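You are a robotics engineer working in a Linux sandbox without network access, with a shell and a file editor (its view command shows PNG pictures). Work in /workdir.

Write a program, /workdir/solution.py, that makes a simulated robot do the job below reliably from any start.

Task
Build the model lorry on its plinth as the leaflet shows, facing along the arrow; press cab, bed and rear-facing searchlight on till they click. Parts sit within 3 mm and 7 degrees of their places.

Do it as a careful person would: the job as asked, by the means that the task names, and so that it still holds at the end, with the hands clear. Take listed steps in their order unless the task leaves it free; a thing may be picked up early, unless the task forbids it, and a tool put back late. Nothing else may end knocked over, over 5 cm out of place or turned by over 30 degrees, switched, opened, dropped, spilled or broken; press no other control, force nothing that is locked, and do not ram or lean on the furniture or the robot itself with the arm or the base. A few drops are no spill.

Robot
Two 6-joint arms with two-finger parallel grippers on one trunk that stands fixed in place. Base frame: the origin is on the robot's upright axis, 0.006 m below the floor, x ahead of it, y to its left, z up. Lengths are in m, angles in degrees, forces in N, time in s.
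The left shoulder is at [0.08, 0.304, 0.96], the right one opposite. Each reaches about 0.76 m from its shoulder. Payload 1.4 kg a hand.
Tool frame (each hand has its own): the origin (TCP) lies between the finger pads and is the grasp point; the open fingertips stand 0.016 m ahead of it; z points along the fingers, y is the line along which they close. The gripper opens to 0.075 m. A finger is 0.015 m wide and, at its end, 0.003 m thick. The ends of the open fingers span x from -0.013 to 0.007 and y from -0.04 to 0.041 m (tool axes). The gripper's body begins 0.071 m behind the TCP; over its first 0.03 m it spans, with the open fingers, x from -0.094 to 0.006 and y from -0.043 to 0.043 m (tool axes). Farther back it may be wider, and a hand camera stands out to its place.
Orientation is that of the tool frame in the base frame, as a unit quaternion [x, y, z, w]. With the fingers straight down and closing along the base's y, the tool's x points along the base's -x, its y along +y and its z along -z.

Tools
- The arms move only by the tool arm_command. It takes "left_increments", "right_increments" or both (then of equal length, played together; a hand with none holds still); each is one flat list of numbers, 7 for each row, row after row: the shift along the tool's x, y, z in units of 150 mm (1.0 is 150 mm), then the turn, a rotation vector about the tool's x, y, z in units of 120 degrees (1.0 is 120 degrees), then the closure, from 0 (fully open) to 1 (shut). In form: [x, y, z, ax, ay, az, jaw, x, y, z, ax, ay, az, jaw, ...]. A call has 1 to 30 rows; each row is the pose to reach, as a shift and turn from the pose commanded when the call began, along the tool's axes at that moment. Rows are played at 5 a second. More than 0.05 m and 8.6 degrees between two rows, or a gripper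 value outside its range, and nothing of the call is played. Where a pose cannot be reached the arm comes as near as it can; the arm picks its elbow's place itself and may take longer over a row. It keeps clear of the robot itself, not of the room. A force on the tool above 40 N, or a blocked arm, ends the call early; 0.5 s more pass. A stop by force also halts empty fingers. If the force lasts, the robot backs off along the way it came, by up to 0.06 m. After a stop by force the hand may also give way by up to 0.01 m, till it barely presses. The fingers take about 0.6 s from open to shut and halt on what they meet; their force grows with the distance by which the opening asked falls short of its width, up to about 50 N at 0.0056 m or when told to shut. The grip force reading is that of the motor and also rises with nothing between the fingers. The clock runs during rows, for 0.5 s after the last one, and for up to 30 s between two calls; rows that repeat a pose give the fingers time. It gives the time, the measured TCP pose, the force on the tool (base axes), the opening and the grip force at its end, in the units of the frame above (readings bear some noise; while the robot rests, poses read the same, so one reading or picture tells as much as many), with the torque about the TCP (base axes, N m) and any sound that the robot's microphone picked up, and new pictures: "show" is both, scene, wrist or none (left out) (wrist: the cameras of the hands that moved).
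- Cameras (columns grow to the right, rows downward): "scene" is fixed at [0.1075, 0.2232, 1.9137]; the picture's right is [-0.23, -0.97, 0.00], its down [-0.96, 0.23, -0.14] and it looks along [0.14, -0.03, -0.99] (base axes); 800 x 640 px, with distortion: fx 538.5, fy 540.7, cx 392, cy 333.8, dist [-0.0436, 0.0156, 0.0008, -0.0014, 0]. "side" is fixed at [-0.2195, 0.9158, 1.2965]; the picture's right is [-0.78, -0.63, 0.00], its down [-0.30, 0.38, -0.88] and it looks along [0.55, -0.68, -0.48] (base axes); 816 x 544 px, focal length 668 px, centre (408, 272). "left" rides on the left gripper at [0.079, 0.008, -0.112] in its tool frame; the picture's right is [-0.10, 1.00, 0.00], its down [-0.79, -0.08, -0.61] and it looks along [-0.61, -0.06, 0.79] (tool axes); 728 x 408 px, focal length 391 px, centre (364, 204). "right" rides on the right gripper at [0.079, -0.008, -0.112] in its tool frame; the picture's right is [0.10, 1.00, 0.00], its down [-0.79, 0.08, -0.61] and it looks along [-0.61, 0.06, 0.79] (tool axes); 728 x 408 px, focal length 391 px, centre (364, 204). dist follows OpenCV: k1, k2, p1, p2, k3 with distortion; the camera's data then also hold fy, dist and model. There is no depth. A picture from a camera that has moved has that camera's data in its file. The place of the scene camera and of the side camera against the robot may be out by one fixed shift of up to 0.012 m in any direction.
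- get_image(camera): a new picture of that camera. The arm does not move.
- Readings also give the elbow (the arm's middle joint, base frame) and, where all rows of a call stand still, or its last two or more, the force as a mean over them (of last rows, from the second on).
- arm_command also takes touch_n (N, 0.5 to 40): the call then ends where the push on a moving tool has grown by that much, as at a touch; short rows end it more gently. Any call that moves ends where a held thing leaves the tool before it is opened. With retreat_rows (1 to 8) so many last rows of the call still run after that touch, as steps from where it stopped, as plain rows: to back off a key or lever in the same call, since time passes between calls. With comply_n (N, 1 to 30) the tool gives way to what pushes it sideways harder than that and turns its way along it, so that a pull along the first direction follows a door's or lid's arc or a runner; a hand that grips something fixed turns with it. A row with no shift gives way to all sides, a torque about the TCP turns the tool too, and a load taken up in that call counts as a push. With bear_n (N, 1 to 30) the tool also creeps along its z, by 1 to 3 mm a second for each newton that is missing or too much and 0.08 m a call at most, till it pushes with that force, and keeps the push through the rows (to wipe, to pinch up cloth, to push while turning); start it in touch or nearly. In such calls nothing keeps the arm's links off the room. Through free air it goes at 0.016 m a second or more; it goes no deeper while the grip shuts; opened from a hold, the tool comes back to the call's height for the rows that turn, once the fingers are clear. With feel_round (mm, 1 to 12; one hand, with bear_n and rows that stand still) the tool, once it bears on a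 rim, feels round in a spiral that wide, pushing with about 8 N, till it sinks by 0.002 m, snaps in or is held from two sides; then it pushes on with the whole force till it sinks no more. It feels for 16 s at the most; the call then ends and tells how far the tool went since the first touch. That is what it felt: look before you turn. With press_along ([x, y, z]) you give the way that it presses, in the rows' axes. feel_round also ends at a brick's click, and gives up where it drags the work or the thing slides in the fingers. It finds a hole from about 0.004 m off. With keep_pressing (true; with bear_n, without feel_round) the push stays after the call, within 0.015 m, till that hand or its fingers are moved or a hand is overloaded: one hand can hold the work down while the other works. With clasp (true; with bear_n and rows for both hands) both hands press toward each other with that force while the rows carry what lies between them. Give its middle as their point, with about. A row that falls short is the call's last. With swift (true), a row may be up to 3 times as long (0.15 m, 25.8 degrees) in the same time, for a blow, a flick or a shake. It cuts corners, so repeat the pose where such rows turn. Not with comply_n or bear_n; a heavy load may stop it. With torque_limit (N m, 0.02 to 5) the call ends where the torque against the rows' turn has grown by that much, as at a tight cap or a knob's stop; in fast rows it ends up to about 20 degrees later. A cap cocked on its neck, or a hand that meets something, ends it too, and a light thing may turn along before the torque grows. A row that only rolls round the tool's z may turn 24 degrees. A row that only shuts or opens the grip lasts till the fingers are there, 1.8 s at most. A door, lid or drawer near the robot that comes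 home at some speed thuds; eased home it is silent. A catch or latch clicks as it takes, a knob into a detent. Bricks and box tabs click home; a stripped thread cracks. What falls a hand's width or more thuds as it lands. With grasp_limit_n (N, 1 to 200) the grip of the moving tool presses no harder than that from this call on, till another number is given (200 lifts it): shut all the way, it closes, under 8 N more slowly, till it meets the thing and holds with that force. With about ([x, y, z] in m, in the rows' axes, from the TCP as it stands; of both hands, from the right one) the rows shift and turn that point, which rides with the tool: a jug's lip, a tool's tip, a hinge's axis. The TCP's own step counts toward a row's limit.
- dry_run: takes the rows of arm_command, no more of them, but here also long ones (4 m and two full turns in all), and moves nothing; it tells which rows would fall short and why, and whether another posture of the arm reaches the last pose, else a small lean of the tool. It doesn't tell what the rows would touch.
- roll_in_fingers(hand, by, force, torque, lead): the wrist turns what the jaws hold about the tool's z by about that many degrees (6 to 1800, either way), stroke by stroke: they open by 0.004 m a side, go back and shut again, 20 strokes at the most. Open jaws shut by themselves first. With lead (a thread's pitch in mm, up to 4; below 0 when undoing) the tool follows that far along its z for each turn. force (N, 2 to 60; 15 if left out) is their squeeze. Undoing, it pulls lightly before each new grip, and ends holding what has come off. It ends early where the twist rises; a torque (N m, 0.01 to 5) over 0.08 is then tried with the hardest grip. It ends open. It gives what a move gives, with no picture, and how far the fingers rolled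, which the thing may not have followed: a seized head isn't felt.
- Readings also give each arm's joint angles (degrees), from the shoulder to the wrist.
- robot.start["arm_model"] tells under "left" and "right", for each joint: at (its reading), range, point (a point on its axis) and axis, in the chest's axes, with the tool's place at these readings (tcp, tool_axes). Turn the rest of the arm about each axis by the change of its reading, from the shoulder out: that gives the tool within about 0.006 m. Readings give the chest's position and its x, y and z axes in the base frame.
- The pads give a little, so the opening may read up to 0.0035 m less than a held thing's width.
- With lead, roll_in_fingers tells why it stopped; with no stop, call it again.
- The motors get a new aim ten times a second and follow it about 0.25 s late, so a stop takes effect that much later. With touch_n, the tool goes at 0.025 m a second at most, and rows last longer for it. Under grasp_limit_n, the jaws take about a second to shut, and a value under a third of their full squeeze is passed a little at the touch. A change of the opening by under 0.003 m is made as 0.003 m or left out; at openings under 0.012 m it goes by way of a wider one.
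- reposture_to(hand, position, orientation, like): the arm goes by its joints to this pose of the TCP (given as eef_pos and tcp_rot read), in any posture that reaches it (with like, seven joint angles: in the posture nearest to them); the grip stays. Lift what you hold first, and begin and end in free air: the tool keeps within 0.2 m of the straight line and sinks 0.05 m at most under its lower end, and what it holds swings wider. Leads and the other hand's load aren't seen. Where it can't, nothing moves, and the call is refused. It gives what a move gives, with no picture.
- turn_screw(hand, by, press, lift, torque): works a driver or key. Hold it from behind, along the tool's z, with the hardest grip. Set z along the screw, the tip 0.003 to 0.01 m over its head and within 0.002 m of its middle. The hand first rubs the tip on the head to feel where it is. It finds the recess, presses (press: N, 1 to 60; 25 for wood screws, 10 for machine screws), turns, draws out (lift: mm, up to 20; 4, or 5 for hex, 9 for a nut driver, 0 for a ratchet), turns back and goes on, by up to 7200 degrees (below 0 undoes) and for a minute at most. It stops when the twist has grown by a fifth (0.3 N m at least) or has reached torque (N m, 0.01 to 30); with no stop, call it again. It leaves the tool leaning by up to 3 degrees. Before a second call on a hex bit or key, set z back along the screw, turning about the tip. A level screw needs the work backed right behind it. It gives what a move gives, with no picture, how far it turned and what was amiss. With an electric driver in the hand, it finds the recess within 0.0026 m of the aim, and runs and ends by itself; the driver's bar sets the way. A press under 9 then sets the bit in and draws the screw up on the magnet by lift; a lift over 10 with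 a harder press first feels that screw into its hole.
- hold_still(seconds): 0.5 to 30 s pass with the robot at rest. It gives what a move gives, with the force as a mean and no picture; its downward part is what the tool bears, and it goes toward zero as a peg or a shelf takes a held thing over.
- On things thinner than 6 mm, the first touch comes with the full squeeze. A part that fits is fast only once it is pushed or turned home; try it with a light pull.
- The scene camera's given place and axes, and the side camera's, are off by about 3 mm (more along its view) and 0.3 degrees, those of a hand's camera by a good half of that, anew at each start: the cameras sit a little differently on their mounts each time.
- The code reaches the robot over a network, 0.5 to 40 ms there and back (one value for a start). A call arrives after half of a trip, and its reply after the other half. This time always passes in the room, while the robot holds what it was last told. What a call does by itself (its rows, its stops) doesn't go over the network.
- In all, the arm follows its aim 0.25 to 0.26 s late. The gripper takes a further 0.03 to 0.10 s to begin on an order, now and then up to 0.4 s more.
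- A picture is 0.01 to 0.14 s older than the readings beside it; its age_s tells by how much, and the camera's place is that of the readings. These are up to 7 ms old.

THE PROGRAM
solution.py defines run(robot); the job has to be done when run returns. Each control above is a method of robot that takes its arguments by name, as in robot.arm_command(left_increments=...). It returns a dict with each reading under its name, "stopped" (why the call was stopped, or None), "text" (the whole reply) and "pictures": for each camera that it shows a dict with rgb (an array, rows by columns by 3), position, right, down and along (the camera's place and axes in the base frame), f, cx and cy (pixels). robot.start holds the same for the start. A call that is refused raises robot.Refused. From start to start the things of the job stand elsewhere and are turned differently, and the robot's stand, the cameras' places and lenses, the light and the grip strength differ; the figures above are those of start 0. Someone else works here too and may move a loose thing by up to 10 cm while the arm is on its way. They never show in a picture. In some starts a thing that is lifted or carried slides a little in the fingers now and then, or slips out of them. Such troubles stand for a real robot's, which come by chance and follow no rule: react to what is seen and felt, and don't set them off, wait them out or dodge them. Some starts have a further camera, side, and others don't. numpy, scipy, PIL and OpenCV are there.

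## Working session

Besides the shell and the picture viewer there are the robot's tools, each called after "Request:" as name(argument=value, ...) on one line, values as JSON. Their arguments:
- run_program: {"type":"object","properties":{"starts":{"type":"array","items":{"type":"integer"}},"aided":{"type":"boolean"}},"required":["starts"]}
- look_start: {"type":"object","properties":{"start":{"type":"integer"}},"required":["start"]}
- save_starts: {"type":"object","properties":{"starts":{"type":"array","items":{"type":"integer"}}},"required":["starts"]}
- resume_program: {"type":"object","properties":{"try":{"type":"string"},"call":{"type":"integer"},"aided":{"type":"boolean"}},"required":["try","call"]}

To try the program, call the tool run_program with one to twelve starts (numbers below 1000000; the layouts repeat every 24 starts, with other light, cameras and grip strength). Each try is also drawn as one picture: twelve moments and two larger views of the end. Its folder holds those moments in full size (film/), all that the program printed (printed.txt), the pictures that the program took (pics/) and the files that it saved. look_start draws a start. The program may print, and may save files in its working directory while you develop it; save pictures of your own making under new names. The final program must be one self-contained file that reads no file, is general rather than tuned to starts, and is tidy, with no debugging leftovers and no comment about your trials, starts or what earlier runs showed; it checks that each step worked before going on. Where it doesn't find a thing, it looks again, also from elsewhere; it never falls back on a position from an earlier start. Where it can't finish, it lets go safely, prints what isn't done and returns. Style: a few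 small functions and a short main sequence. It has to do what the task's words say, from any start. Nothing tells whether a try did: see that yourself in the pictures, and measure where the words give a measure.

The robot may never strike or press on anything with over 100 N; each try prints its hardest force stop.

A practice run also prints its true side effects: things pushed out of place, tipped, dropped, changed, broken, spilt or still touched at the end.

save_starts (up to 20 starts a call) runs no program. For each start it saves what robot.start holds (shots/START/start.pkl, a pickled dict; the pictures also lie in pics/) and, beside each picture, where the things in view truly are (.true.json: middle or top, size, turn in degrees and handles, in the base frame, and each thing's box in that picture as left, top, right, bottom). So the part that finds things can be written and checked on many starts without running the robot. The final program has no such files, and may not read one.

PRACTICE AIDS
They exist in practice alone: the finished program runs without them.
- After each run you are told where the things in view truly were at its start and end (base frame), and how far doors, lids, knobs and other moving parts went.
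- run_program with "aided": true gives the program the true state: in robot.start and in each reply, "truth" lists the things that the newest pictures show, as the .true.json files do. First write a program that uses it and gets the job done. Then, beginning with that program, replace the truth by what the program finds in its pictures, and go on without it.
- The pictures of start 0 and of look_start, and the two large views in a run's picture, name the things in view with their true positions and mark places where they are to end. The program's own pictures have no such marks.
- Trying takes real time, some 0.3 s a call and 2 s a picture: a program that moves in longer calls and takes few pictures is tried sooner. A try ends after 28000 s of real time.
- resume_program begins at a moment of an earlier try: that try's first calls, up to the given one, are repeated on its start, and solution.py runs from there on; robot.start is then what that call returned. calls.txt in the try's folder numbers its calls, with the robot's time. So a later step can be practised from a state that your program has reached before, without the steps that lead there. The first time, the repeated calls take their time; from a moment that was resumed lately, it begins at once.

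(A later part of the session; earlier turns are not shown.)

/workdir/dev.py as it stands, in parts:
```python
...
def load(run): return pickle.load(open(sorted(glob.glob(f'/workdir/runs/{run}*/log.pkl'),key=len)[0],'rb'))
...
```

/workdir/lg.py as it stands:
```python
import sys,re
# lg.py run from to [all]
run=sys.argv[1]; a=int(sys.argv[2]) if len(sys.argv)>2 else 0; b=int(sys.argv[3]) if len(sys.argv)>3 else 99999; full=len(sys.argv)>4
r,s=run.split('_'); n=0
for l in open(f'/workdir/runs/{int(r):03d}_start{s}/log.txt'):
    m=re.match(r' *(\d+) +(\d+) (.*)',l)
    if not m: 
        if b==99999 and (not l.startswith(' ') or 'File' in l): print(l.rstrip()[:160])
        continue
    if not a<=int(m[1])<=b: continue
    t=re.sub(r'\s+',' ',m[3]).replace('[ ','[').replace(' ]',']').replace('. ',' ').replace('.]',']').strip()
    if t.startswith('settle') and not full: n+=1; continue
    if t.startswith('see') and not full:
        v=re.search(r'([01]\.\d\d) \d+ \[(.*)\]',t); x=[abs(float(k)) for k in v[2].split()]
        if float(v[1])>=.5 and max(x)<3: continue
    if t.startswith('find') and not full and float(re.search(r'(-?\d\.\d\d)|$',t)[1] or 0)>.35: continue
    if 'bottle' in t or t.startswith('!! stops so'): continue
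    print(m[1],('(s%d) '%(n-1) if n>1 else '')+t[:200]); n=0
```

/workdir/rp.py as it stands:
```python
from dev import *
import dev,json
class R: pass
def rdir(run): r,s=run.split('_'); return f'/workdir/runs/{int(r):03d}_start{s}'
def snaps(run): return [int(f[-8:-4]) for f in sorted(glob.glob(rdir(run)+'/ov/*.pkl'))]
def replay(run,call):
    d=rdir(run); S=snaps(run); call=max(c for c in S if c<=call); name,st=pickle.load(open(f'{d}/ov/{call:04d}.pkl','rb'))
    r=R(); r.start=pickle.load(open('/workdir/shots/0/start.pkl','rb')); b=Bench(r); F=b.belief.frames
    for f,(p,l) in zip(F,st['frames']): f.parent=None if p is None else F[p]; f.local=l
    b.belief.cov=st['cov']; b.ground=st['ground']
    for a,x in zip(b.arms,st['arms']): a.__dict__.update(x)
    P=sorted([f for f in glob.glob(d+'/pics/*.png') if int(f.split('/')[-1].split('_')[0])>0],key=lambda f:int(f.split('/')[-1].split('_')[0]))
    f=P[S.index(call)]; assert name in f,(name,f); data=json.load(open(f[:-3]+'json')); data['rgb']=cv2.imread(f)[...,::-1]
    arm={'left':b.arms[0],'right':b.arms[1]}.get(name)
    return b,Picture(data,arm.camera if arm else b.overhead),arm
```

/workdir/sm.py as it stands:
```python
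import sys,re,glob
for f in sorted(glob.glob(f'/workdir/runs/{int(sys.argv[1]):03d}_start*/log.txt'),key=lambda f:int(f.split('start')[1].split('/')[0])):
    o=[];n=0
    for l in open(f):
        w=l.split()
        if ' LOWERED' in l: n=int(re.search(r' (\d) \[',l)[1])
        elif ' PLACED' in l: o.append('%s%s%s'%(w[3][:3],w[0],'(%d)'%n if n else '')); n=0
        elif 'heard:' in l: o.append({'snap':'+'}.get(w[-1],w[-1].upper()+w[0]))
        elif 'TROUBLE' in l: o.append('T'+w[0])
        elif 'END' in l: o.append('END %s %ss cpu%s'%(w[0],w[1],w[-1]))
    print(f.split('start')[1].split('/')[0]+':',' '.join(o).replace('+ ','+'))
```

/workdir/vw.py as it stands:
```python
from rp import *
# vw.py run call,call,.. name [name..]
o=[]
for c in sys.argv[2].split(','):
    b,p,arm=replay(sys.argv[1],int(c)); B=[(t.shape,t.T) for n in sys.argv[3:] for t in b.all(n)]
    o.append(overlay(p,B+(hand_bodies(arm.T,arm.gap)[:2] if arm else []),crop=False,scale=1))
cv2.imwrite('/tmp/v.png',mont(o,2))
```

Request:
run_program(starts=[27,1010,7,1046,133,1018,45,50,51,52])

```text
start 27: the program ran to its end; ended at 1989 s after 1929 calls; force stops 0; side effects: none; picture: runs/030_start27/film.png
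truly, at the start (base frame, m): wheel axle middle [0.381, 0.343, 0.768], turned 99.0 degrees; wheel axle middle [0.668, 0.094, 0.768], turned -158.0 degrees; wheel axle middle [0.57, 0.462, 0.768], turned -90.0 degrees; lorry chassis middle [0.385, 0.178, 0.765], turned 86.0 degrees; model radiator middle [0.529, -0.324, 0.767], turned -79.0 degrees; lorry bonnet middle [0.426, -0.007, 0.765], turned -122.0 degrees; spare wheel middle [0.562, 0.344, 0.754], turned 117.0 degrees; side board middle [0.693, -0.208, 0.769], turned -66.0 degrees; side board middle [0.726, -0.193, 0.769], turned -66.0 degrees; tail board middle [0.759, -0.179, 0.769], turned -66.0 degrees; lorry cab middle [0.454, -0.444, 0.771], turned -85.0 degrees; lorry bed middle [0.384, -0.271, 0.772], turned 92.0 degrees; searchlight middle [0.718, -0.37, 0.765], turned -21.0 degrees
truly, at the end (base frame, m): wheel axle middle [0.557, -0.076, 0.782], turned 95.0 degrees; wheel axle middle [0.544, 0.087, 0.782], turned -85.0 degrees; wheel axle middle [0.554, -0.028, 0.782], turned -85.0 degrees; lorry chassis middle [0.55, 0.015, 0.794], turned -85.0 degrees; model radiator middle [0.542, 0.117, 0.822], turned -85.0 degrees; lorry bonnet middle [0.545, 0.084, 0.82], turned -85.0 degrees; spare wheel middle [0.556, -0.069, 0.825], turned 104.0 degrees; side board middle [0.595, -0.044, 0.832], turned -85.0 degrees; side board middle [0.515, -0.051, 0.832], turned -85.0 degrees; tail board middle [0.559, -0.104, 0.832], turned -175.0 degrees; lorry cab middle [0.548, 0.039, 0.835], turned -85.0 degrees; lorry bed middle [0.555, -0.05, 0.827], turned -85.0 degrees; searchlight middle [0.554, -0.029, 0.864], turned -86.0 degrees
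Setback: the spare wheel is not where it was
The lorry is built.

start 1010: the program ran to its end; ended at 1992 s after 1904 calls; force stops 0; side effects: none; picture: runs/030_start1010/film.png
truly, at the start (base frame, m): wheel axle middle [0.614, 0.142, 0.769], turned 67.0 degrees; wheel axle middle [0.533, 0.231, 0.769], turned -98.0 degrees; wheel axle middle [0.528, 0.338, 0.769], turned -166.0 degrees; lorry chassis middle [0.382, 0.28, 0.765], turned -84.0 degrees; model radiator middle [0.507, -0.353, 0.768], turned 28.0 degrees; lorry bonnet middle [0.423, -0.392, 0.766], turned -14.0 degrees; spare wheel middle [0.638, 0.232, 0.755], turned 75.0 degrees; side board middle [0.581, -0.312, 0.77], turned -75.0 degrees; side board middle [0.616, -0.303, 0.77], turned -75.0 degrees; tail board middle [0.65, -0.293, 0.77], turned -75.0 degrees; lorry cab middle [0.639, -0.496, 0.771], turned 123.0 degrees; lorry bed middle [0.412, -0.111, 0.773], turned 74.0 degrees; searchlight middle [0.394, -0.291, 0.765], turned 135.0 degrees; slotted block middle [0.616, -0.303, 0.756], turned -75.0 degrees
truly, at the end (base frame, m): wheel axle middle [0.563, 0.064, 0.783], turned 94.0 degrees; wheel axle middle [0.573, -0.1, 0.783], turned -86.0 degrees; wheel axle middle [0.57, -0.052, 0.783], turned -86.0 degrees; lorry chassis middle [0.567, -0.008, 0.794], turned -86.0 degrees; model radiator middle [0.56, 0.094, 0.823], turned -86.0 degrees; lorry bonnet middle [0.562, 0.062, 0.821], turned -86.0 degrees; spare wheel middle [0.573, -0.092, 0.826], turned 16.0 degrees; side board middle [0.532, -0.073, 0.833], turned 94.0 degrees; side board middle [0.611, -0.068, 0.833], turned 93.0 degrees; tail board middle [0.576, -0.127, 0.833], turned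 4.0 degrees; lorry cab middle [0.566, 0.016, 0.836], turned -86.0 degrees; lorry bed middle [0.572, -0.073, 0.828], turned -86.0 degrees; searchlight middle [0.57, -0.053, 0.865], turned -86.0 degrees
The lorry is built.

start 7: the program ran to its end; ended at 1996 s after 1907 calls; force stops 0; side effects: none; picture: runs/030_start7/film.png
truly, at the start (base frame, m): wheel axle middle [0.469, 0.115, 0.769], turned -143.0 degrees; wheel axle middle [0.664, 0.395, 0.769], turned 126.0 degrees; wheel axle middle [0.644, 0.295, 0.769], turned -74.0 degrees; lorry chassis middle [0.479, 0.342, 0.765], turned -93.0 degrees; model radiator middle [0.625, -0.204, 0.768], turned 166.0 degrees; lorry bonnet middle [0.74, -0.29, 0.766], turned 70.0 degrees; spare wheel middle [0.397, -0.009, 0.755], turned -178.0 degrees; side board middle [0.525, -0.336, 0.77], turned -79.0 degrees; side board middle [0.56, -0.329, 0.77], turned -79.0 degrees; tail board middle [0.595, -0.322, 0.77], turned -79.0 degrees; lorry cab middle [0.461, -0.454, 0.772], turned -174.0 degrees; lorry bed middle [0.357, -0.384, 0.773], turned 94.0 degrees; searchlight middle [0.453, -0.08, 0.766], turned -8.0 degrees; slotted block middle [0.56, -0.329, 0.756], turned -79.0 degrees
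truly, at the end (base frame, m): wheel axle middle [0.604, 0.058, 0.783], turned -96.0 degrees; wheel axle middle [0.591, -0.057, 0.783], turned 84.0 degrees; wheel axle middle [0.586, -0.105, 0.783], turned -96.0 degrees; lorry chassis middle [0.596, -0.014, 0.794], turned -96.0 degrees; model radiator middle [0.607, 0.088, 0.823], turned -97.0 degrees; lorry bonnet middle [0.603, 0.056, 0.821], turned 84.0 degrees; spare wheel middle [0.587, -0.097, 0.826], turned -138.0 degrees; side board middle [0.549, -0.072, 0.833], turned -96.0 degrees; side board middle [0.629, -0.081, 0.833], turned -96.0 degrees; tail board middle [0.583, -0.132, 0.833], turned 174.0 degrees; lorry cab middle [0.598, 0.01, 0.836], turned -95.0 degrees; lorry bed middle [0.589, -0.079, 0.828], turned -96.0 degrees; searchlight middle [0.591, -0.057, 0.865], turned -96.0 degrees
Setback: the grip on the radiator failed
The lorry is built.

start 1046: the program ran to its end; ended at 1825 s after 1675 calls; force stops 0; side effects: none; picture: runs/030_start1046/film.png
truly, at the start (base frame, m): wheel axle middle [0.526, 0.6, 0.77], turned -67.0 degrees; wheel axle middle [0.467, 0.426, 0.77], turned -177.0 degrees; wheel axle middle [0.307, 0.643, 0.77], turned -27.0 degrees; lorry chassis middle [0.341, 0.364, 0.766], turned -92.0 degrees; model radiator middle [0.491, -0.344, 0.769], turned 157.0 degrees; lorry bonnet middle [0.661, -0.214, 0.767], turned -2.0 degrees; spare wheel middle [0.561, -0.016, 0.756], turned -51.0 degrees; side board middle [0.548, -0.113, 0.771], turned -101.0 degrees; side board middle [0.583, -0.12, 0.771], turned -101.0 degrees; tail board middle [0.619, -0.127, 0.771], turned -101.0 degrees; lorry cab middle [0.373, -0.184, 0.773], turned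 83.0 degrees; lorry bed middle [0.371, 0.129, 0.774], turned 175.0 degrees; searchlight middle [0.364, -0.077, 0.767], turned 74.0 degrees; slotted block middle [0.583, -0.12, 0.757], turned -101.0 degrees
truly, at the end (base frame, m): wheel axle middle [0.518, 0.107, 0.784], turned -81.0 degrees; wheel axle middle [0.493, 0.269, 0.784], turned 99.0 degrees; wheel axle middle [0.511, 0.154, 0.784], turned -81.0 degrees; lorry chassis middle [0.503, 0.198, 0.795], turned -81.0 degrees; model radiator middle [0.488, 0.299, 0.824], turned -82.0 degrees; lorry bonnet middle [0.493, 0.267, 0.822], turned 98.0 degrees; spare wheel middle [0.516, 0.115, 0.827], turned -67.0 degrees; side board middle [0.552, 0.142, 0.834], turned -82.0 degrees; side board middle [0.473, 0.13, 0.834], turned -82.0 degrees; tail board middle [0.52, 0.08, 0.834], turned 8.0 degrees; lorry cab middle [0.5, 0.221, 0.837], turned -81.0 degrees; lorry bed middle [0.513, 0.133, 0.829], turned -82.0 degrees; searchlight middle [0.51, 0.155, 0.866], turned -82.0 degrees
The lorry is built.

start 133: the program ran to its end; ended at 1957 s after 1931 calls; force stops 0; side effects: none; picture: runs/030_start133/film.png
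truly, at the start (base frame, m): wheel axle middle [0.649, 0.213, 0.768], turned 22.0 degrees; wheel axle middle [0.588, 0.469, 0.768], turned -170.0 degrees; wheel axle middle [0.47, 0.427, 0.768], turned 148.0 degrees; lorry chassis middle [0.353, 0.392, 0.765], turned -83.0 degrees; model radiator middle [0.641, 0.015, 0.767], turned -32.0 degrees; lorry bonnet middle [0.388, 0.124, 0.765], turned -141.0 degrees; spare wheel middle [0.392, 0.227, 0.754], turned 50.0 degrees; side board middle [0.511, -0.208, 0.769], turned -87.0 degrees; side board middle [0.547, -0.206, 0.769], turned -87.0 degrees; tail board middle [0.583, -0.204, 0.769], turned -87.0 degrees; lorry cab middle [0.743, -0.242, 0.771], turned 83.0 degrees; lorry bed middle [0.424, -0.064, 0.772], turned 19.0 degrees; searchlight middle [0.495, -0.337, 0.765], turned -155.0 degrees; slotted block middle [0.547, -0.206, 0.756], turned -87.0 degrees
truly, at the end (base frame, m): wheel axle middle [0.533, 0.196, 0.782], turned 93.0 degrees; wheel axle middle [0.54, 0.08, 0.782], turned 93.0 degrees; wheel axle middle [0.542, 0.032, 0.782], turned 93.0 degrees; lorry chassis middle [0.537, 0.124, 0.794], turned -87.0 degrees; model radiator middle [0.532, 0.227, 0.822], turned -87.0 degrees; lorry bonnet middle [0.533, 0.194, 0.82], turned -87.0 degrees; spare wheel middle [0.54, 0.041, 0.825], turned -60.0 degrees; side board middle [0.5, 0.06, 0.832], turned -88.0 degrees; side board middle [0.58, 0.064, 0.832], turned -88.0 degrees; tail board middle [0.542, 0.005, 0.832], turned 2.0 degrees; lorry cab middle [0.536, 0.148, 0.835], turned -88.0 degrees; lorry bed middle [0.54, 0.059, 0.827], turned -88.0 degrees; searchlight middle [0.539, 0.08, 0.864], turned -88.0 degrees
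Setback: no way to bring the cab to its place
The lorry is built.

start 1018: the program ran to its end; ended at 2390 s after 2316 calls; force stops 0; side effects: none; picture: runs/030_start1018/film.png
truly, at the start (base frame, m): wheel axle middle [0.589, 0.269, 0.769], turned 25.0 degrees; wheel axle middle [0.451, 0.036, 0.769], turned -84.0 degrees; wheel axle middle [0.485, 0.469, 0.769], turned 3.0 degrees; lorry chassis middle [0.354, 0.268, 0.765], turned -82.0 degrees; model radiator middle [0.567, -0.331, 0.768], turned -77.0 degrees; lorry bonnet middle [0.497, -0.045, 0.766], turned 86.0 degrees; spare wheel middle [0.361, -0.014, 0.755], turned -53.0 degrees; side board middle [0.682, -0.261, 0.77], turned -69.0 degrees; side board middle [0.715, -0.248, 0.77], turned -69.0 degrees; tail board middle [0.749, -0.236, 0.77], turned -69.0 degrees; lorry cab middle [0.571, -0.225, 0.772], turned 18.0 degrees; lorry bed middle [0.436, -0.224, 0.773], turned 132.0 degrees; searchlight middle [0.598, -0.412, 0.766], turned -147.0 degrees
truly, at the end (base frame, m): wheel axle middle [0.593, -0.05, 0.783], turned 99.0 degrees; wheel axle middle [0.567, 0.112, 0.783], turned -81.0 degrees; wheel axle middle [0.585, -0.002, 0.783], turned -81.0 degrees; lorry chassis middle [0.578, 0.041, 0.795], turned -81.0 degrees; model radiator middle [0.561, 0.143, 0.823], turned -80.0 degrees; lorry bonnet middle [0.567, 0.11, 0.821], turned 99.0 degrees; spare wheel middle [0.591, -0.041, 0.826], turned -104.0 degrees; side board middle [0.548, -0.027, 0.833], turned -81.0 degrees; side board middle [0.628, -0.014, 0.833], turned -81.0 degrees; tail board middle [0.597, -0.076, 0.833], turned 9.0 degrees; lorry cab middle [0.574, 0.065, 0.836], turned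 -80.0 degrees; lorry bed middle [0.589, -0.023, 0.828], turned -81.0 degrees; searchlight middle [0.585, -0.002, 0.865], turned -81.0 degrees
Setback: no better place for the slotted block
Setback: no better place for the slotted block
Setback: no better place for the slotted block
Setback: no way to bring the side board to its place
Setback: no way to bring the side board to its place
The lorry is built.

start 45: the program ran to its end; ended at 1498 s after 1392 calls; force stops 0; side effects: none; picture: runs/030_start45/film.png
truly, at the start (base frame, m): wheel axle middle [0.525, 0.353, 0.752], turned -81.0 degrees; wheel axle middle [0.387, 0.22, 0.752], turned 114.0 degrees; wheel axle middle [0.494, 0.504, 0.752], turned 157.0 degrees; lorry chassis middle [0.325, 0.474, 0.749], turned 67.0 degrees; model radiator middle [0.261, 0.056, 0.751], turned 62.0 degrees; lorry bonnet middle [0.251, 0.18, 0.749], turned 58.0 degrees; spare wheel middle [0.318, 0.124, 0.738], turned -93.0 degrees; side board middle [0.463, -0.144, 0.753], turned -98.0 degrees; side board middle [0.499, -0.149, 0.753], turned -98.0 degrees; tail board middle [0.534, -0.154, 0.753], turned -98.0 degrees; lorry cab middle [0.447, -0.365, 0.755], turned -29.0 degrees; lorry bed middle [0.309, -0.175, 0.756], turned 121.0 degrees; searchlight middle [0.217, -0.317, 0.749], turned 118.0 degrees; slotted block middle [0.499, -0.149, 0.74], turned -98.0 degrees; leaflet middle [0.738, 0.108, 0.864], turned -88.0 degrees
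truly, at the end (base frame, m): wheel axle middle [0.429, -0.011, 0.766], turned -95.0 degrees; wheel axle middle [0.443, 0.153, 0.766], turned 85.0 degrees; wheel axle middle [0.433, 0.037, 0.766], turned 85.0 degrees; lorry chassis middle [0.437, 0.082, 0.778], turned -95.0 degrees; model radiator middle [0.446, 0.183, 0.806], turned -95.0 degrees; lorry bonnet middle [0.443, 0.15, 0.804], turned 85.0 degrees; spare wheel middle [0.429, -0.001, 0.809], turned 16.0 degrees; side board middle [0.471, 0.015, 0.816], turned -95.0 degrees; side board middle [0.391, 0.022, 0.816], turned -95.0 degrees; tail board middle [0.426, -0.038, 0.816], turned 175.0 degrees; lorry cab middle [0.439, 0.105, 0.819], turned -95.0 degrees; lorry bed middle [0.431, 0.016, 0.811], turned -95.0 degrees; searchlight middle [0.433, 0.038, 0.848], turned -95.0 degrees
Setback: the spare wheel is not where it was
The lorry is built.

start 50: the program ran to its end; ended at 1591 s after 1504 calls; force stops 0; side effects: none; picture: runs/030_start50/film.png
truly, at the start (base frame, m): wheel axle middle [0.561, 0.189, 0.753], turned 67.0 degrees; wheel axle middle [0.48, 0.278, 0.753], turned -98.0 degrees; wheel axle middle [0.475, 0.385, 0.753], turned -166.0 degrees; lorry chassis middle [0.329, 0.327, 0.75], turned -84.0 degrees; model radiator middle [0.454, -0.306, 0.752], turned 28.0 degrees; lorry bonnet middle [0.37, -0.345, 0.75], turned -14.0 degrees; spare wheel middle [0.585, 0.279, 0.739], turned 75.0 degrees; side board middle [0.528, -0.265, 0.754], turned -75.0 degrees; side board middle [0.563, -0.256, 0.754], turned -75.0 degrees; tail board middle [0.597, -0.246, 0.754], turned -75.0 degrees; lorry cab middle [0.586, -0.449, 0.756], turned 123.0 degrees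; lorry bed middle [0.359, -0.064, 0.757], turned 75.0 degrees; searchlight middle [0.341, -0.244, 0.75], turned 135.0 degrees; slotted block middle [0.563, -0.256, 0.741], turned -75.0 degrees
truly, at the end (base frame, m): wheel axle middle [0.51, 0.11, 0.767], turned 94.0 degrees; wheel axle middle [0.52, -0.054, 0.767], turned -86.0 degrees; wheel axle middle [0.517, -0.006, 0.767], turned -86.0 degrees; lorry chassis middle [0.514, 0.038, 0.779], turned -86.0 degrees; model radiator middle [0.507, 0.14, 0.807], turned -86.0 degrees; lorry bonnet middle [0.509, 0.107, 0.805], turned -86.0 degrees; spare wheel middle [0.52, -0.045, 0.81], turned 26.0 degrees; side board middle [0.478, -0.027, 0.817], turned 94.0 degrees; side board middle [0.558, -0.022, 0.817], turned 94.0 degrees; tail board middle [0.522, -0.081, 0.817], turned 4.0 degrees; lorry cab middle [0.512, 0.061, 0.82], turned -86.0 degrees; lorry bed middle [0.519, -0.027, 0.812], turned -86.0 degrees; searchlight middle [0.517, -0.006, 0.849], turned -88.0 degrees
Setback: the chassis is not where it was
The lorry is built.

start 51: the program ran to its end; ended at 1697 s after 1640 calls; force stops 0; side effects: none; picture: runs/030_start51/film.png
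truly, at the start (base frame, m): wheel axle middle [0.319, 0.488, 0.759], turned 99.0 degrees; wheel axle middle [0.605, 0.239, 0.759], turned -158.0 degrees; wheel axle middle [0.508, 0.607, 0.759], turned -90.0 degrees; lorry chassis middle [0.322, 0.323, 0.755], turned 86.0 degrees; model radiator middle [0.466, -0.178, 0.758], turned -79.0 degrees; lorry bonnet middle [0.364, 0.138, 0.756], turned -122.0 degrees; spare wheel middle [0.499, 0.489, 0.745], turned 117.0 degrees; side board middle [0.63, -0.062, 0.76], turned -66.0 degrees; side board middle [0.663, -0.048, 0.76], turned -66.0 degrees; tail board middle [0.696, -0.033, 0.76], turned -66.0 degrees; lorry cab middle [0.391, -0.299, 0.761], turned -85.0 degrees; lorry bed middle [0.322, -0.126, 0.763], turned 92.0 degrees; searchlight middle [0.656, -0.225, 0.755], turned -21.0 degrees
truly, at the end (base frame, m): wheel axle middle [0.495, 0.069, 0.773], turned 95.0 degrees; wheel axle middle [0.481, 0.233, 0.773], turned -85.0 degrees; wheel axle middle [0.491, 0.117, 0.773], turned -85.0 degrees; lorry chassis middle [0.486, 0.161, 0.784], turned -85.0 degrees; model radiator middle [0.477, 0.263, 0.813], turned -85.0 degrees; lorry bonnet middle [0.48, 0.23, 0.811], turned -85.0 degrees; spare wheel middle [0.493, 0.078, 0.816], turned 72.0 degrees; side board middle [0.531, 0.103, 0.823], turned 95.0 degrees; side board middle [0.452, 0.095, 0.823], turned -85.0 degrees; tail board middle [0.497, 0.043, 0.823], turned 5.0 degrees; lorry cab middle [0.484, 0.185, 0.826], turned -85.0 degrees; lorry bed middle [0.492, 0.096, 0.818], turned -85.0 degrees; searchlight middle [0.49, 0.117, 0.855], turned -85.0 degrees
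The lorry is built.

start 52: the program ran to its end; ended at 1599 s after 1504 calls; force stops 0; side effects: none; picture: runs/030_start52/film.png
truly, at the start (base frame, m): wheel axle middle [0.392, -0.114, 0.756], turned -122.0 degrees; wheel axle middle [0.751, 0.241, 0.756], turned 173.0 degrees; wheel axle middle [0.618, 0.121, 0.756], turned 24.0 degrees; lorry chassis middle [0.536, 0.345, 0.752], turned -84.0 degrees; model radiator middle [0.416, -0.482, 0.755], turned 94.0 degrees; lorry bonnet middle [0.637, -0.17, 0.753], turned -136.0 degrees; spare wheel middle [0.485, 0.128, 0.742], turned -151.0 degrees; side board middle [0.505, -0.342, 0.757], turned -90.0 degrees; side board middle [0.541, -0.342, 0.757], turned -90.0 degrees; tail board middle [0.577, -0.343, 0.757], turned -90.0 degrees; lorry cab middle [0.52, -0.471, 0.758], turned 157.0 degrees; lorry bed middle [0.399, -0.261, 0.76], turned -65.0 degrees; searchlight middle [0.295, -0.419, 0.752], turned -113.0 degrees; slotted block middle [0.541, -0.342, 0.743], turned -90.0 degrees
truly, at the end (base frame, m): wheel axle middle [0.532, -0.166, 0.77], turned -101.0 degrees; wheel axle middle [0.541, -0.119, 0.77], turned 79.0 degrees; wheel axle middle [0.564, -0.005, 0.77], turned 79.0 degrees; lorry chassis middle [0.549, -0.075, 0.781], turned -101.0 degrees; model radiator middle [0.569, 0.025, 0.81], turned -101.0 degrees; lorry bonnet middle [0.563, -0.008, 0.808], turned -101.0 degrees; spare wheel middle [0.533, -0.159, 0.813], turned -160.0 degrees; side board middle [0.498, -0.13, 0.82], turned 79.0 degrees; side board middle [0.576, -0.145, 0.82], turned 79.0 degrees; tail board middle [0.527, -0.193, 0.82], turned -11.0 degrees; lorry cab middle [0.554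, -0.052, 0.823], turned -101.0 degrees; lorry bed middle [0.537, -0.14, 0.815], turned -101.0 degrees; searchlight middle [0.541, -0.119, 0.852], turned -102.0 degrees
The lorry is built.
```

```bash
cd /workdir && python3 sm.py 30; cat off.py; ls runs/030_start27 | head -20; python3 off.py 30 chassis cab searchlight
```

```text
7: axl95 axl152 axl203 cha317 bon368 T430 rad493 +cab586 +bed662 spa720 sid878 sid937 tai991 +sea1051 END 1111 2216s cpu238
27: axl100 axl156 axl214 cha302 bon357 rad449 +cab525 +bed607 spa669 T683 spa746 sid893 sid949 tai1005 +sea1072 END 1133 2382s cpu285
45: axl95 axl143 axl197 cha244 bon297 rad347 +cab440 +bed497 T510 spa559 sid629 sid687 tai743 +sea802 END 827 1491s cpu96
50: axl82 axl133 axl181 T195 cha256 bon327 rad423(1) +cab521 +bed580 spa641 sid708 sid765 tai818 +sea878 END 893 1643s cpu102
51: axl89 axl143 axl190 cha246 bon299 rad368 +cab446 +bed545 spa593 sid694 sid750 tai814 +sea912 END 968 1847s cpu202
52: axl105 axl167 axl232 cha329 bon376 rad427 +cab524 +bed608 spa654 sid713 sid775 tai830 +sea881 END 891 1627s cpu100
133: axl120 axl168 axl217 cha267 bon320 rad377 T389 +cab606(1) +bed683 spa741 sid868 sid941 tai999 +sea1058 END 1116 2364s cpu277
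1010: axl113 axl162 axl216 cha273 bon327 rad432 +cab544 +bed658 spa717 sid868(2) sid927 tai980 +sea1056 END 1116 2487s cpu266
1018: axl107 axl163 axl219 cha290 bon347 rad481(1) +cab602 +bed723 spa789 T802 T811 T820 T873 T888 sid992 sid1006 sid1073 tai1136 +sea1265 END 1333 2682s cpu324
1046: axl95 axl140 axl186 cha244 bon338 rad431 +cab530 +bed581 spa632 sid726 sid779 tai835 +sea929 END 989 1927s cpu208
from rp import *
import re
run=sys.argv[1]
for d in sorted(glob.glob(f'runs/{int(run):03d}_start*'),key=lambda f:int(f.split('start')[1])):
    r=run+'_'+d.split('start')[1]; L=open(d+'/log.txt').read(); out=[]
    for name in sys.argv[2:]:
        cs=[int(m[1]) for m in re.finditer(r'(\d+) +\d+ PLACED '+name,L)]
        if not cs: continue
        S=[c for c in snaps(r) if c<=cs[-1]][-(2 if name=='chassis' else 4):]; I=np.eye(3)*1e-3; v=np.zeros(3); each=[]
        for c in S:
            b,p,a=replay(r,c); P,C=b['plinth'],b['chassis']
            fc=Fit(p,*b.group(C)[:1],C.T,spread(1,.3),b.group(C)[1]); fp=Fit(p,b.group(P)[0],P.T,spread(2,.3),b.group(P)[1])
            if min(fc.score,fp.score)<.45 or min(fc.count,fp.count)<60: continue
            Tp=fp.T@shift(0,0,40.4); M=lever(Tp[:3,3]-fp.T[:3,3]); K=np.kron(np.eye(2),P.T[:3,:3].T)
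            x=K@between(Tp,fc.T); cov=K@(fc.cov+M@fp.cov@M.T+2*MODEL_ERROR)@K.T+spread((0,0,.3),(.1,.1,0))
            W=np.linalg.inv(cov); k=[0,1,5]; I+=W[np.ix_(k,k)]; v+=(W@x)[k]; each.append(np.linalg.solve(W[np.ix_(k,k)],(W@x)[k])[:2])
        out.append('%s %s±%.1f'%(name[:3],(np.linalg.solve(I,v)*(1,1,57.3)).round(1),np.std(each,0).max() if each else 9))
    print(r,*out)
calls.txt
data.pkl
film
film.png
log.txt
ov
pics
printed.txt
solution.py
30_7 cha [-1.3 -0.2 -0. ]±0.0 cab [-0.6  1.1  0.3]±0.3 sea [-1.7  1.   0.4]±0.5
30_27 cha [-0.7 -0.5 -0.1]±0.0 cab [-1.3  1.3  0.3]±0.3 sea [-1.7  0.4 -0.2]±1.0
30_45 cha [-0.   1.  -0.1]±0.3 cab [-1.3  0.8  0.1]±0.1 sea [-0.4  0.7 -0.4]±0.1
30_50 cha [-0.2  1.5 -0.1]±0.3 cab [-0.2  0.8  0.3]±0.2 sea [-1.5  1.6  0.1]±0.1
30_51 cha [ 0.3  0.6 -0.5]±0.4 cab [-1.   1.1  0.1]±0.1 sea [-0.5  1.7  0. ]±0.6
30_52 cha [-1.1  1.1  0. ]±0.3 cab [-1.8  0.9  0.2]±0.1 sea [0. 0. 0.]±9.0
30_133 cha [0.8 1.5 0.1]±0.3 cab [-0.4  0.8 -0.2]±0.6 sea [-0.9  0.4 -0.8]±0.3
30_1010 cha [-0.6 -0.1 -0.4]±0.0 cab [-1.2  1.2  0.2]±0.3 sea [-0.8  0.9  0.1]±0.1
30_1018 cha [-0.2 -0.2  0.2]±0.0 cab [1.1 1.6 0. ]±0.0 sea [-0.2  1.  -0. ]±0.1
30_1046 cha [0.6 0.7 0.1]±0.2 cab [0.7 1.4 0. ]±0.6 sea [-0.1  1.5 -0.2]±0.7
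```

```bash
cd /workdir && cat shots/*/pics/*.true.json | grep -o '"name": "[^"]*"' | sort | uniq -c; python3 -c "
import json;d=json.load(open('shots/0/pics/000_scene.true.json'));print(str(d)[:900])"; grep -l truly -r runs/030_start27 | head; grep -h "PLACED" runs/030_start{27,50,52}/log.txt | sed 's/\[\[.*\]\]//' | cut -c1-120
```

```text
    228 "name": "leaflet"
    656 "name": "lorry bed"
    656 "name": "lorry bonnet"
    656 "name": "lorry cab"
    656 "name": "lorry chassis"
    656 "name": "model radiator"
     12 "name": "paint bottle"
    656 "name": "searchlight"
   1312 "name": "side board"
    512 "name": "slotted block"
    656 "name": "spare wheel"
    656 "name": "tail board"
   1968 "name": "wheel axle"
{'time_s': 0.0, 'things': [{'name': 'wheel axle', 'centre': [0.264, 0.182, 0.767], 'size': [0.042, 0.098, 0.042], 'yaw': 6.0, 'tilt': 0, 'foot_top_z': [0.746, 0.788], 'box': [365, 315, 414, 348]}, {'name': 'wheel axle', 'centre': [0.452, 0.456, 0.767], 'size': [0.042, 0.098, 0.042], 'yaw': 127.0, 'tilt': 0, 'foot_top_z': [0.746, 0.788]}, {'name': 'wheel axle', 'centre': [0.452, 0.626, 0.767], 'size': [0.042, 0.098, 0.042], 'yaw': 0.0, 'tilt': 0, 'foot_top_z': [0.746, 0.788], 'box': [145, 280, 196, 308]}, {'name': 'lorry chassis', 'centre': [0.252, 0.461, 0.764], 'size': [0.236, 0.1, 0.035], 'yaw': -75.0, 'tilt': 0, 'foot_top_z': [0.746, 0.781], 'box': [205, 330, 318, 410]}, {'name': 'model radiator', 'centre': [0.577, 0.029, 0.766], 'size': [0.017, 0.062, 0.04], 'yaw': 88.0, 'tilt': 0, 'foot_top_z': [0.746, 0.786], 'box': [418, 166, 431, 193]}, {'name': 'lorry bonnet', 'centre': [0.455, 
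 100  275 PLACED axle  lorry False [-1.   0.2  0.1 -0.1  0.6 -0.1]
 156  365 PLACED axle  lorry False [ 0.5  0.4  0.1 -0.  -0.3 -0.1]
 214  450 PLACED axle  lorry False [-1.1  0.1  0.2 -0.1  0.4  0.4]
 302  591 PLACED chassis  lorry False [-0.7  0.4  0.9 -0.2  0.1 -0.1]
 357  682 PLACED bonnet  lorry [-0.6  1.1  0.3] [-0.5  0.2  0.5  0.2  0.2 -0.5]
 449  818 PLACED radiator  lorry [-1.7  2.6  0.1] [-0.2 -0.4 -0.1  0.7 -0.1  0.3]
 525  936 PLACED cab  lorry [-0.6  1.5  0.3] [ 0.1  0.1 -0.1  0.   0.   0.2]
 607 1064 PLACED bed  lorry [-0.4 -0.1  0.2] [-1.3 -0.1 -0.5  0.  -0.1  0. ]
 669 1159 PLACED spare wheel  lorry [-1.4  0.7 -0.2] [-0.8 -1.3 13.5 -1.   0.5  0.8]
 746 1340 PLACED spare wheel  lorry [-0.5  0.8 -0. ] [ 0.1  0.4  0.3 -2.8 -2.6 -0.1]
 893 1972 PLACED side board  lorry [-0.6  0.3 -0.1] [-0.1 -0.3  0.5 -0.9  0.2 -0.1]
 949 2061 PLACED side board  lorry [-1.  -0.5 -0.1] [-0.9  0.5  0.3  0.1 -0.  -0. ]
1005 2146 PLACED tail board  lorry [-1.6  0.2 -0.3] [-0.3  0.3  0.3 -0.3  0.1  0.2]
1072 2300 PLACED searchlight  lorry [-1.6  0.5 -0.2] [-0.2  0.2  0.4  0.6 -1.  -0.1]
  82  241 PLACED axle  lorry False [ 0.7  0.5  0.1 -0.1 -0.   0.1]
 133  317 PLACED axle  lorry False [ 0.9  0.7  0.2 -0.1  0.2 -0.1]
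 181  392 PLACED axle  lorry False [-1.4  0.1  0.3 -0.1  0.6  0.2]
 256  521 PLACED chassis  lorry False [-0.2  1.8  0.9 -0.1  0.2 -0.1]
 327  639 PLACED bonnet  lorry [ 0.2  1.5 -0.2] [ 0.2 -0.2  0.4  0.2  0.2 -0.1]
 423  795 PLACED radiator  lorry [ 0.1  2.9 -0.3] [ 0.9 -0.7 -0.4  0.  -1.4 -0. ]
 521  947 PLACED cab  lorry [0.3 2.1 0.2] [ 0.2  0.   0.1 -0.1 -0.2  0.3]
 580 1046 PLACED bed  lorry [-0.   1.9  0.3] [-1.4 -0.1 -0.8  0.1 -0.3 -0.1]
 641 1134 PLACED spare wheel  lorry [-1.5  1.7  0.2] [ 0.5 -0.   0.8 -0.9  0.8  0.9]
 708 1269 PLACED side board  lorry [-1.6  1.3  0.1] [-0.3  0.   0.2  0.2 -0.   0.1]
 765 1369 PLACED side board  lorry [-1.6  2.1  0.1] [-0.5  0.4  0.7  0.5 -0.1  0. ]
 818 1468 PLACED tail board  lorry [-2.4  1.8  0.1] [-0.1  0.4  0.2 -0.1  0.2 -0.2]
 878 1618 PLACED searchlight  lorry [-1.7  1.1  0.2] [ 0.1  0.   0.1 -0.   0.1 -0.9]
 105  281 PLACED axle  lorry False [ 0.8  0.4 -0.2 -0.1  0.2  0. ]
 167  373 PLACED axle  lorry False [-0.4  0.5  0.1  0.1  0.5 -0.1]
 232  473 PLACED axle  lorry False [-0.2  0.4  0.1  0.   0.6 -0.1]
 329  622 PLACED chassis  lorry False [-0.9  1.2  0.6 -0.   0.1  0. ]
 376  699 PLACED bonnet  lorry [-0.8  1.5  0.1] [ 0.2 -0.3  0.1  0.3 -0.3 -0.2]
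 427  791 PLACED radiator  lorry [-0.7  1.2  0.3] [ 0.3  0.2  0.1 -0.3 -1.2  0.3]
 524  945 PLACED cab  lorry [-1.5  1.9  0.2] [ 0.5  0.  -0.  -0.  -0.2 -0. ]
 608 1073 PLACED bed  lorry [-1.1  2.3  0.2] [-1.3  0.  -0.7 -0.  -0.1 -0.2]
 654 1152 PLACED spare wheel  lorry [-1.2  2.3  0.3] [ 0.   0.4  1.  -0.8 -1.3  0.2]
 713 1270 PLACED side board  lorry [-2.2  1.9  0.1] [-0.8  0.4  0.4 -0.   0.1  0.3]
 775 1380 PLACED side board  lorry [-3.   2.1  0.1] [ 0.5  0.2  0.4  0.  -0.4 -0. ]
 830 1472 PLACED tail board  lorry [-2.8  1.9  0.1] [-0.2 -0.2  0.3 -0.2  0.2 -0.2]
 881 1608 PLACED searchlight  lorry [-1.5  1.9 -0. ] [-0.   0.2  0.4 -0.1 -0.2  0.3]
```

View /workdir/runs/030_start50/film.png

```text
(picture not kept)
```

```bash
cd /workdir && grep -h "LOWERED bed" runs/030_start*/log.txt runs/019_start*/log.txt | cut -c10-80 | head -24; python3 lg.py 30_27 645 684 | cut -c1-150; python3 lg.py 30_45 500 511 | cut -c1-150
```

```text
 LOWERED bed 0 [-0.2 -0.6  0.3 -0.3  0.7  0.3]
 LOWERED bed 0 [-0.9 -0.5  1.2 -0.1  0.6 -0.1]
 LOWERED bed 0 [-2.4 -0.6 -0.7 -0.   0.   0.2]
 LOWERED bed 0 [-0.8 -0.4  0.7 -0.4 -0.  -0. ]
 LOWERED bed 0 [-1.1 -0.1  1.4  1.4 -0.5 -0.3]
 LOWERED bed 0 [-1.2 -1.   1.4  0.9 -0.1  0. ]
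 LOWERED bed 0 [-0.9  0.3  0.7  0.4 -0.4 -0.1]
 LOWERED bed 0 [-1.4  0.2  1.1  0.3  0.5 -0.3]
 LOWERED bed 0 [-1.3  0.   1.4  1.3 -0.4 -0.2]
 LOWERED bed 0 [ 1.1  1.6 -0.8 -0.2  0.3  0.1]
 LOWERED bed 0 [-1.5 -0.   1.3 -0.5  0.7  0.2]
 LOWERED bed 0 [-1.5  0.1  0.7  0.8  0.9 -0.3]
 LOWERED bed 0 [-0.8 -0.6  0.8  0.5  0.3 -0.1]
 LOWERED bed 0 [-0.6  0.5 -1.  -0.4  0.4  0.3]
 LOWERED bed 0 [-1.3  0.2  1.1  0.4 -0.6 -0.3]
 LOWERED bed 0 [-1.3 -0.5  0.8  0.1  0.3 -0.3]
 LOWERED bed 0 [-1.6 -0.5  0.5  0.5  0.6 -0.1]
 LOWERED bed 0 [-1.6  0.5  1.   0.8  0.5 -0.7]
 LOWERED bed 0 [-1.5 -0.   1.2 -0.3  0.7  0.1]
 LOWERED bed 0 [-1.2 -0.1  1.  -0.2  0.2 -0.5]
 LOWERED bed 0 [-1.3  0.9  1.2  1.   0.6 -0.3]
 LOWERED bed 0 [-1.3 -0.2  0.7 -0.3  0.2  0.1]
 LOWERED bed 0 [-1.3 -0.4  0.8  0.7  0.6 -0.5]
 LOWERED bed 0 [-1.4  0.3  0.8  0.5 -0.3 -0.5]
658 (s10) hover [-0.5 -0.1 21.9 -0.7 1 -0.7]
659 sunk [-0 0.1 12.5 -0.2 0.7 -0.8]
660 bore [0.3 1.8 0.8 -0 -0.7 0.5]
662 LOWERED spare wheel 0 [-0.1 0.6 1.6 -0.3 -0.3 1]
668 see l spare wheel 0.08 270 [0.8 -0.2 1.5 -0.8 -0.6 0]
669 see r spare wheel 0.17 237 [1.1 0.5 1.1 0.7 -0.8 0.1]
669 PLACED spare wheel [[True, False], [True, False]] lorry [-1.4 0.7 -0.2] [-0.8 -1.3 13.5 -1 0.5 0.8]
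680 see r spare wheel 0.14 289 [1.3 -0.2 0.7 0.2 -0.3 0]
683 see r spare wheel 0.08 296 [-0.3 -1.7 -0.1 -0.2 0.1 -0]
683 TROUBLE the spare wheel is not where it was
507 PLAN spare wheel 6.4 [('l', 42, 1)]
510 see l spare wheel 0.00 355 [0 -0 0 -0 -0 0]
510 TROUBLE the spare wheel is not where it was
```

```bash
cd /workdir && python3 lg.py 30_27 660 712 all | cut -c1-130; python3 vw.py 30_27 662,669,680 "spare wheel"
```

```text
660 bore [0.3 1.8 0.8 -0 -0.7 0.5]
661 see l spare wheel 0.58 231 [-0 -0 0.1 -0.4 -0.4 0]
661 see l bed 0.76 346 [-0.6 -0.2 -1 0.1 -0 -0.4]
662 see r bed 0.74 507 [-1 0.7 0 -0.1 -0 -0.2]
662 see r spare wheel 0.79 156 [-0.3 0.1 -0 0.1 0.1 -0]
662 LOWERED spare wheel 0 [-0.1 0.6 1.6 -0.3 -0.3 1]
668 see l bed 0.74 372 [1.4 -1.9 0.4 0 0 0.2]
668 see l spare wheel 0.08 270 [0.8 -0.2 1.5 -0.8 -0.6 0]
669 see r bed 0.70 672 [0.5 -0.2 0 0 -0 0.2]
669 see r spare wheel 0.17 237 [1.1 0.5 1.1 0.7 -0.8 0.1]
669 PLACED spare wheel [[True, False], [True, False]] lorry [-1.4 0.7 -0.2] [-0.8 -1.3 13.5 -1 0.5 0.8]
680 see r spare wheel 0.14 289 [1.3 -0.2 0.7 0.2 -0.3 0]
683 see r spare wheel 0.08 296 [-0.3 -1.7 -0.1 -0.2 0.1 -0]
683 TROUBLE the spare wheel is not where it was
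692 see l chassis 0.72 512 [1 1.9 0.5 0 0 0.2]
692 see l bonnet 0.73 416 [0.1 0 0 -0 0 0]
692 see l chassis 0.73 514 [0 0.2 0.1 -0 0 0.1]
692 see l radiator 0.72 218 [-0 0.1 -0 -0.1 0 0.1]
695 find s spare wheel 0.14 0.14 0.10 [242.8 -10.3 767.1] [1 -0 -0]
697 find r spare wheel 0.44 0.44 0.44 [568.7 -73.1 834.2] [0.7 -0.2 0.7]
699 find r spare wheel 0.29 0.28 0.28 [568.2 -77 841.9] [0 -0 1]
699 see r spare wheel 0.29 308 [0.1 -0.1 -0.2 -0 0 0]
699 find r spare wheel 0.61 0.61 0.61 [566.6 -72.8 835.5] [-0.2 -0.7 0.7]
699 see r spare wheel 0.89 295 [0 -0.2 0.3 -0.4 -0.7 0]
699 PLAN spare wheel 13.6 [('r', 42, 56)]
702 see r spare wheel 0.43 251 [0.3 -0 0.5 -0.3 -0.1 0.3]
702 settle [-0.6 0.8 -0.4 0 -0.4 -0.7]
703 settle [0.5 -0.1 -0.5 0.3 -0.1 -0.2]
704 see r spare wheel 0.49 256 [-0.2 -0.1 0 -0.3 -0.3 0.2]
705 settle [1.7 -0.2 1.4 0.1 0.2 -0.1]
706 settle [-0.8 1.9 -1.1 -0.1 -0 -0]
707 settle [1 -1.4 0.5 0.3 0.2 0]
708 settle [-0 -0.2 0.7 0.1 -0 0.1]
709 doubted
709 see r spare wheel 0.41 293 [-0.2 -1.6 -0.5 -1.8 -3.5 -4.5]
709 settle [0.6 -1.3 0.8 0.8 -2.1 1.4]
710 settle [2.7 -8.6 5.1 0.5 -0.6 0.6]
711 settle [-0.1 0.7 0 -0.4 -0.6 0.1]
```

View /tmp/v.png

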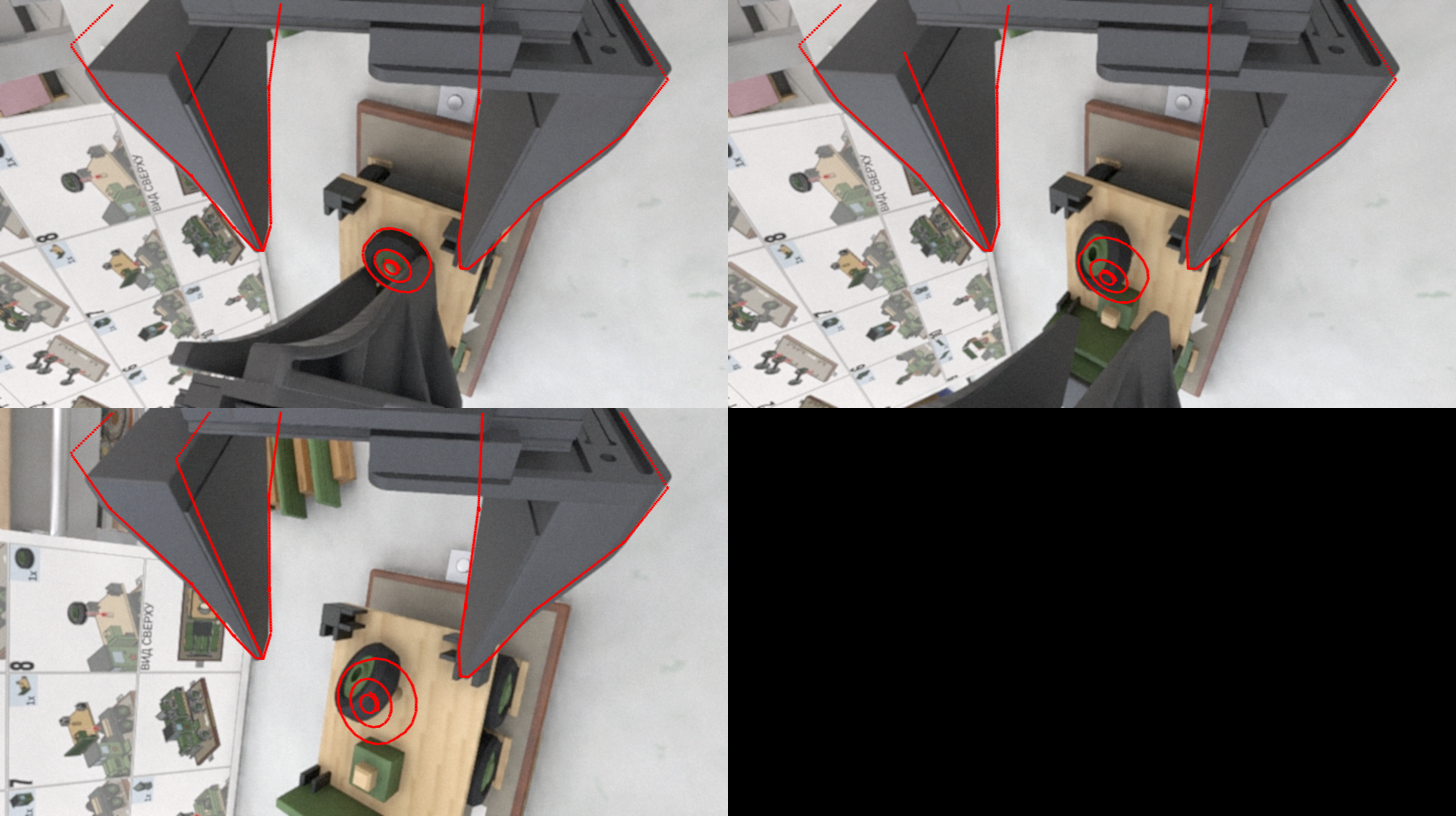

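```bash
cd /workdir && cat tracer.py | head -70; cat sync.py; awk '$1>=657 && $1<=668' runs/030_start27/log.txt | grep -v " see " | cut -c1-200
```

```text
import pickle,os,time,traceback
np.set_printoptions(precision=1,suppress=True,linewidth=200)
class _D: log=None; n=0; b=None; t0=time.time(); calls=0; sim=0; moves=[]
DEG=np.array([1,1,1,57.3,57.3,57.3])
def _w(*a): print('%4d %4d'%(_D.calls,time.time()-_D.t0),*a,file=_D.log,flush=True)
def _ov(p,bodies,others,label):
    pts,n,c=outline(p,list(bodies),list(others),most=400); uv=p.project(pts); H,W=p.rgb.shape[:2]
    if not len(uv): return
    x0,y0=np.maximum(uv.min(0)-25,0).astype(int); x1,y1=np.minimum(uv.max(0)+25,[W,H]).astype(int); s=min(400/(x1-x0),300/(y1-y0))
    im=cv2.resize(np.clip(np.maximum(p.rgb[y0:y1,x0:x1,::-1],0)**.8*215,0,255).astype(np.uint8),None,fx=s,fy=s,interpolation=cv2.INTER_CUBIC)
    for u,v in (uv-[x0,y0]+.5)*s-.5: cv2.circle(im,(int(round(u*8)),int(round(v*8))),3,(0,0,255),-1,cv2.LINE_AA,3)
    im=im[::-1,::-1].copy(); cv2.putText(im,label,(2,14),0,.5,(255,0,0),2); _D.n+=1; cv2.imwrite('ov/%04d_%03d.jpg'%(_D.calls,_D.n),im)
def state(b):
    F=b.belief.frames
    return dict(cov=b.belief.cov,frames=[(F.index(f.parent) if f.parent else None,f.local) for f in F],ground=b.ground,
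      arms=[{k:v for k,v in a.__dict__.items() if isinstance(v,(np.ndarray,float,int,list))} for a in b.arms])
def trace(k,*a):
    if k=='see':
        p,t,f,o=a; _w('  see',getattr(p.frame.parent,'side','scene')[0],t.name,'%.2f'%f.score,int(f.count),between(t.T,f.T)*DEG); _ov(p,[(s,f.T@L) for s,L in o[0]],o[1],'%d %s %.2f'%(_D.calls,t.name,f.score))
    elif k=='find':
        p,t,T,s,g=a; _w('  find',getattr(p.frame.parent,'side','scene')[0],t.name,' '.join('%.2f'%x for x in sorted([x[1] for x in g])[::-1][:3]),T[:3,3],T[2,:3]); _ov(p,[(t.shape,T)],[],'%d F %s %.2f'%(_D.calls,t.name,s))
    elif k=='snap': _D.b=a[0]; pickle.dump((a[1],state(a[0])),open('ov/%04d.pkl'%_D.calls,'wb'))
    elif k=='plan': _w('PLAN',a[0].name,'%.1f'%a[1],[(h[0].side[0],h[1].width,round(np.degrees(np.arccos(np.clip(-(T@h[1].tool)[2,2],-1,1))))) for h,T in a[2]])
    elif k=='note': r=a[0]; _D.moves.append((_D.calls,r.side,r.read,r.aim,np.r_[a[1][r.side+'_wrist_force'],a[1][r.side+'_torque']],r.bias,r.friction,r.gap))
    elif k=='settle': _w('    settle',a[0])
    elif k=='data': _D.moves.append(a)
    else: _w(k,*[round(float(x),2) if isinstance(x,(float,np.floating)) else x for x in a])
class _R:
    def __init__(s,r): s.r=r; s.start=r.start; s.Refused=r.Refused
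    def __getattr__(s,n):
        def f(**k):
            if n=='dry_run':
                r=s.r.dry_run(**k)
                if 'every row' not in r['text']: _w('  !! dry',r['text'][:200])
                return r
            if _D.calls>=2200: raise RuntimeError('call cap')
            _D.calls+=1; r=getattr(s.r,n)(**k); _D.last=r
            if n!='get_image':
                x=[l for l in r['text'].split('\n') if not l.startswith(('time','left_','right_','chest')) and 'joints allow' not in l and 'stops so far' not in l]
                if x: _w('  !!',' / '.join(x)[:300])
            return r
        return f
_run=run
def run(robot):
    os.makedirs('ov',exist_ok=True); _D.log=open('log.txt','w')
    try: _run(_R(robot))
    except Exception: _w(traceback.format_exc()); print(traceback.format_exc().split('\n')[-2])
    _w('END cpu',round(time.process_time())); pickle.dump(_D.moves,open('data.pkl','wb'))
import pickle,sys,numpy as np
np.set_printoptions(precision=2,suppress=True,linewidth=170)
r,s=sys.argv[1].split('_'); c=int(sys.argv[2]); side=sys.argv[3]
D=[d for d in pickle.load(open(f'runs/{int(r):03d}_start{s}/data.pkl','rb')) if isinstance(d[0],int) and d[1]==side]
for d in D:
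    if c-1<=d[0]<=c+5: print(d[0],np.degrees(d[2]),np.degrees(d[2]-d[3]),d[4][:3])
for a,b in ((c-150,c),(c+1,c+100),(c+100,c+300),(c+300,c+700),(c+700,c+1000)):
    x=np.degrees([d[2]-d[3] for d in D if a<=d[0]<b])
    if len(x): print(a,b,np.median(x,0),np.std(x,0))
 658 1140     settle [ 0.3 -0.4  0.   0.3 -0.5  0.1]
 658 1140 hover [-0.5 -0.1 21.9 -0.7  1.  -0.7]
 659 1141 sunk [-0.   0.1 12.5 -0.2  0.7 -0.8]
 660 1147 bore [ 0.3  1.8  0.8 -0.  -0.7  0.5]
 662 1150 LOWERED spare wheel 0 [-0.1  0.6  1.6 -0.3 -0.3  1. ]
```

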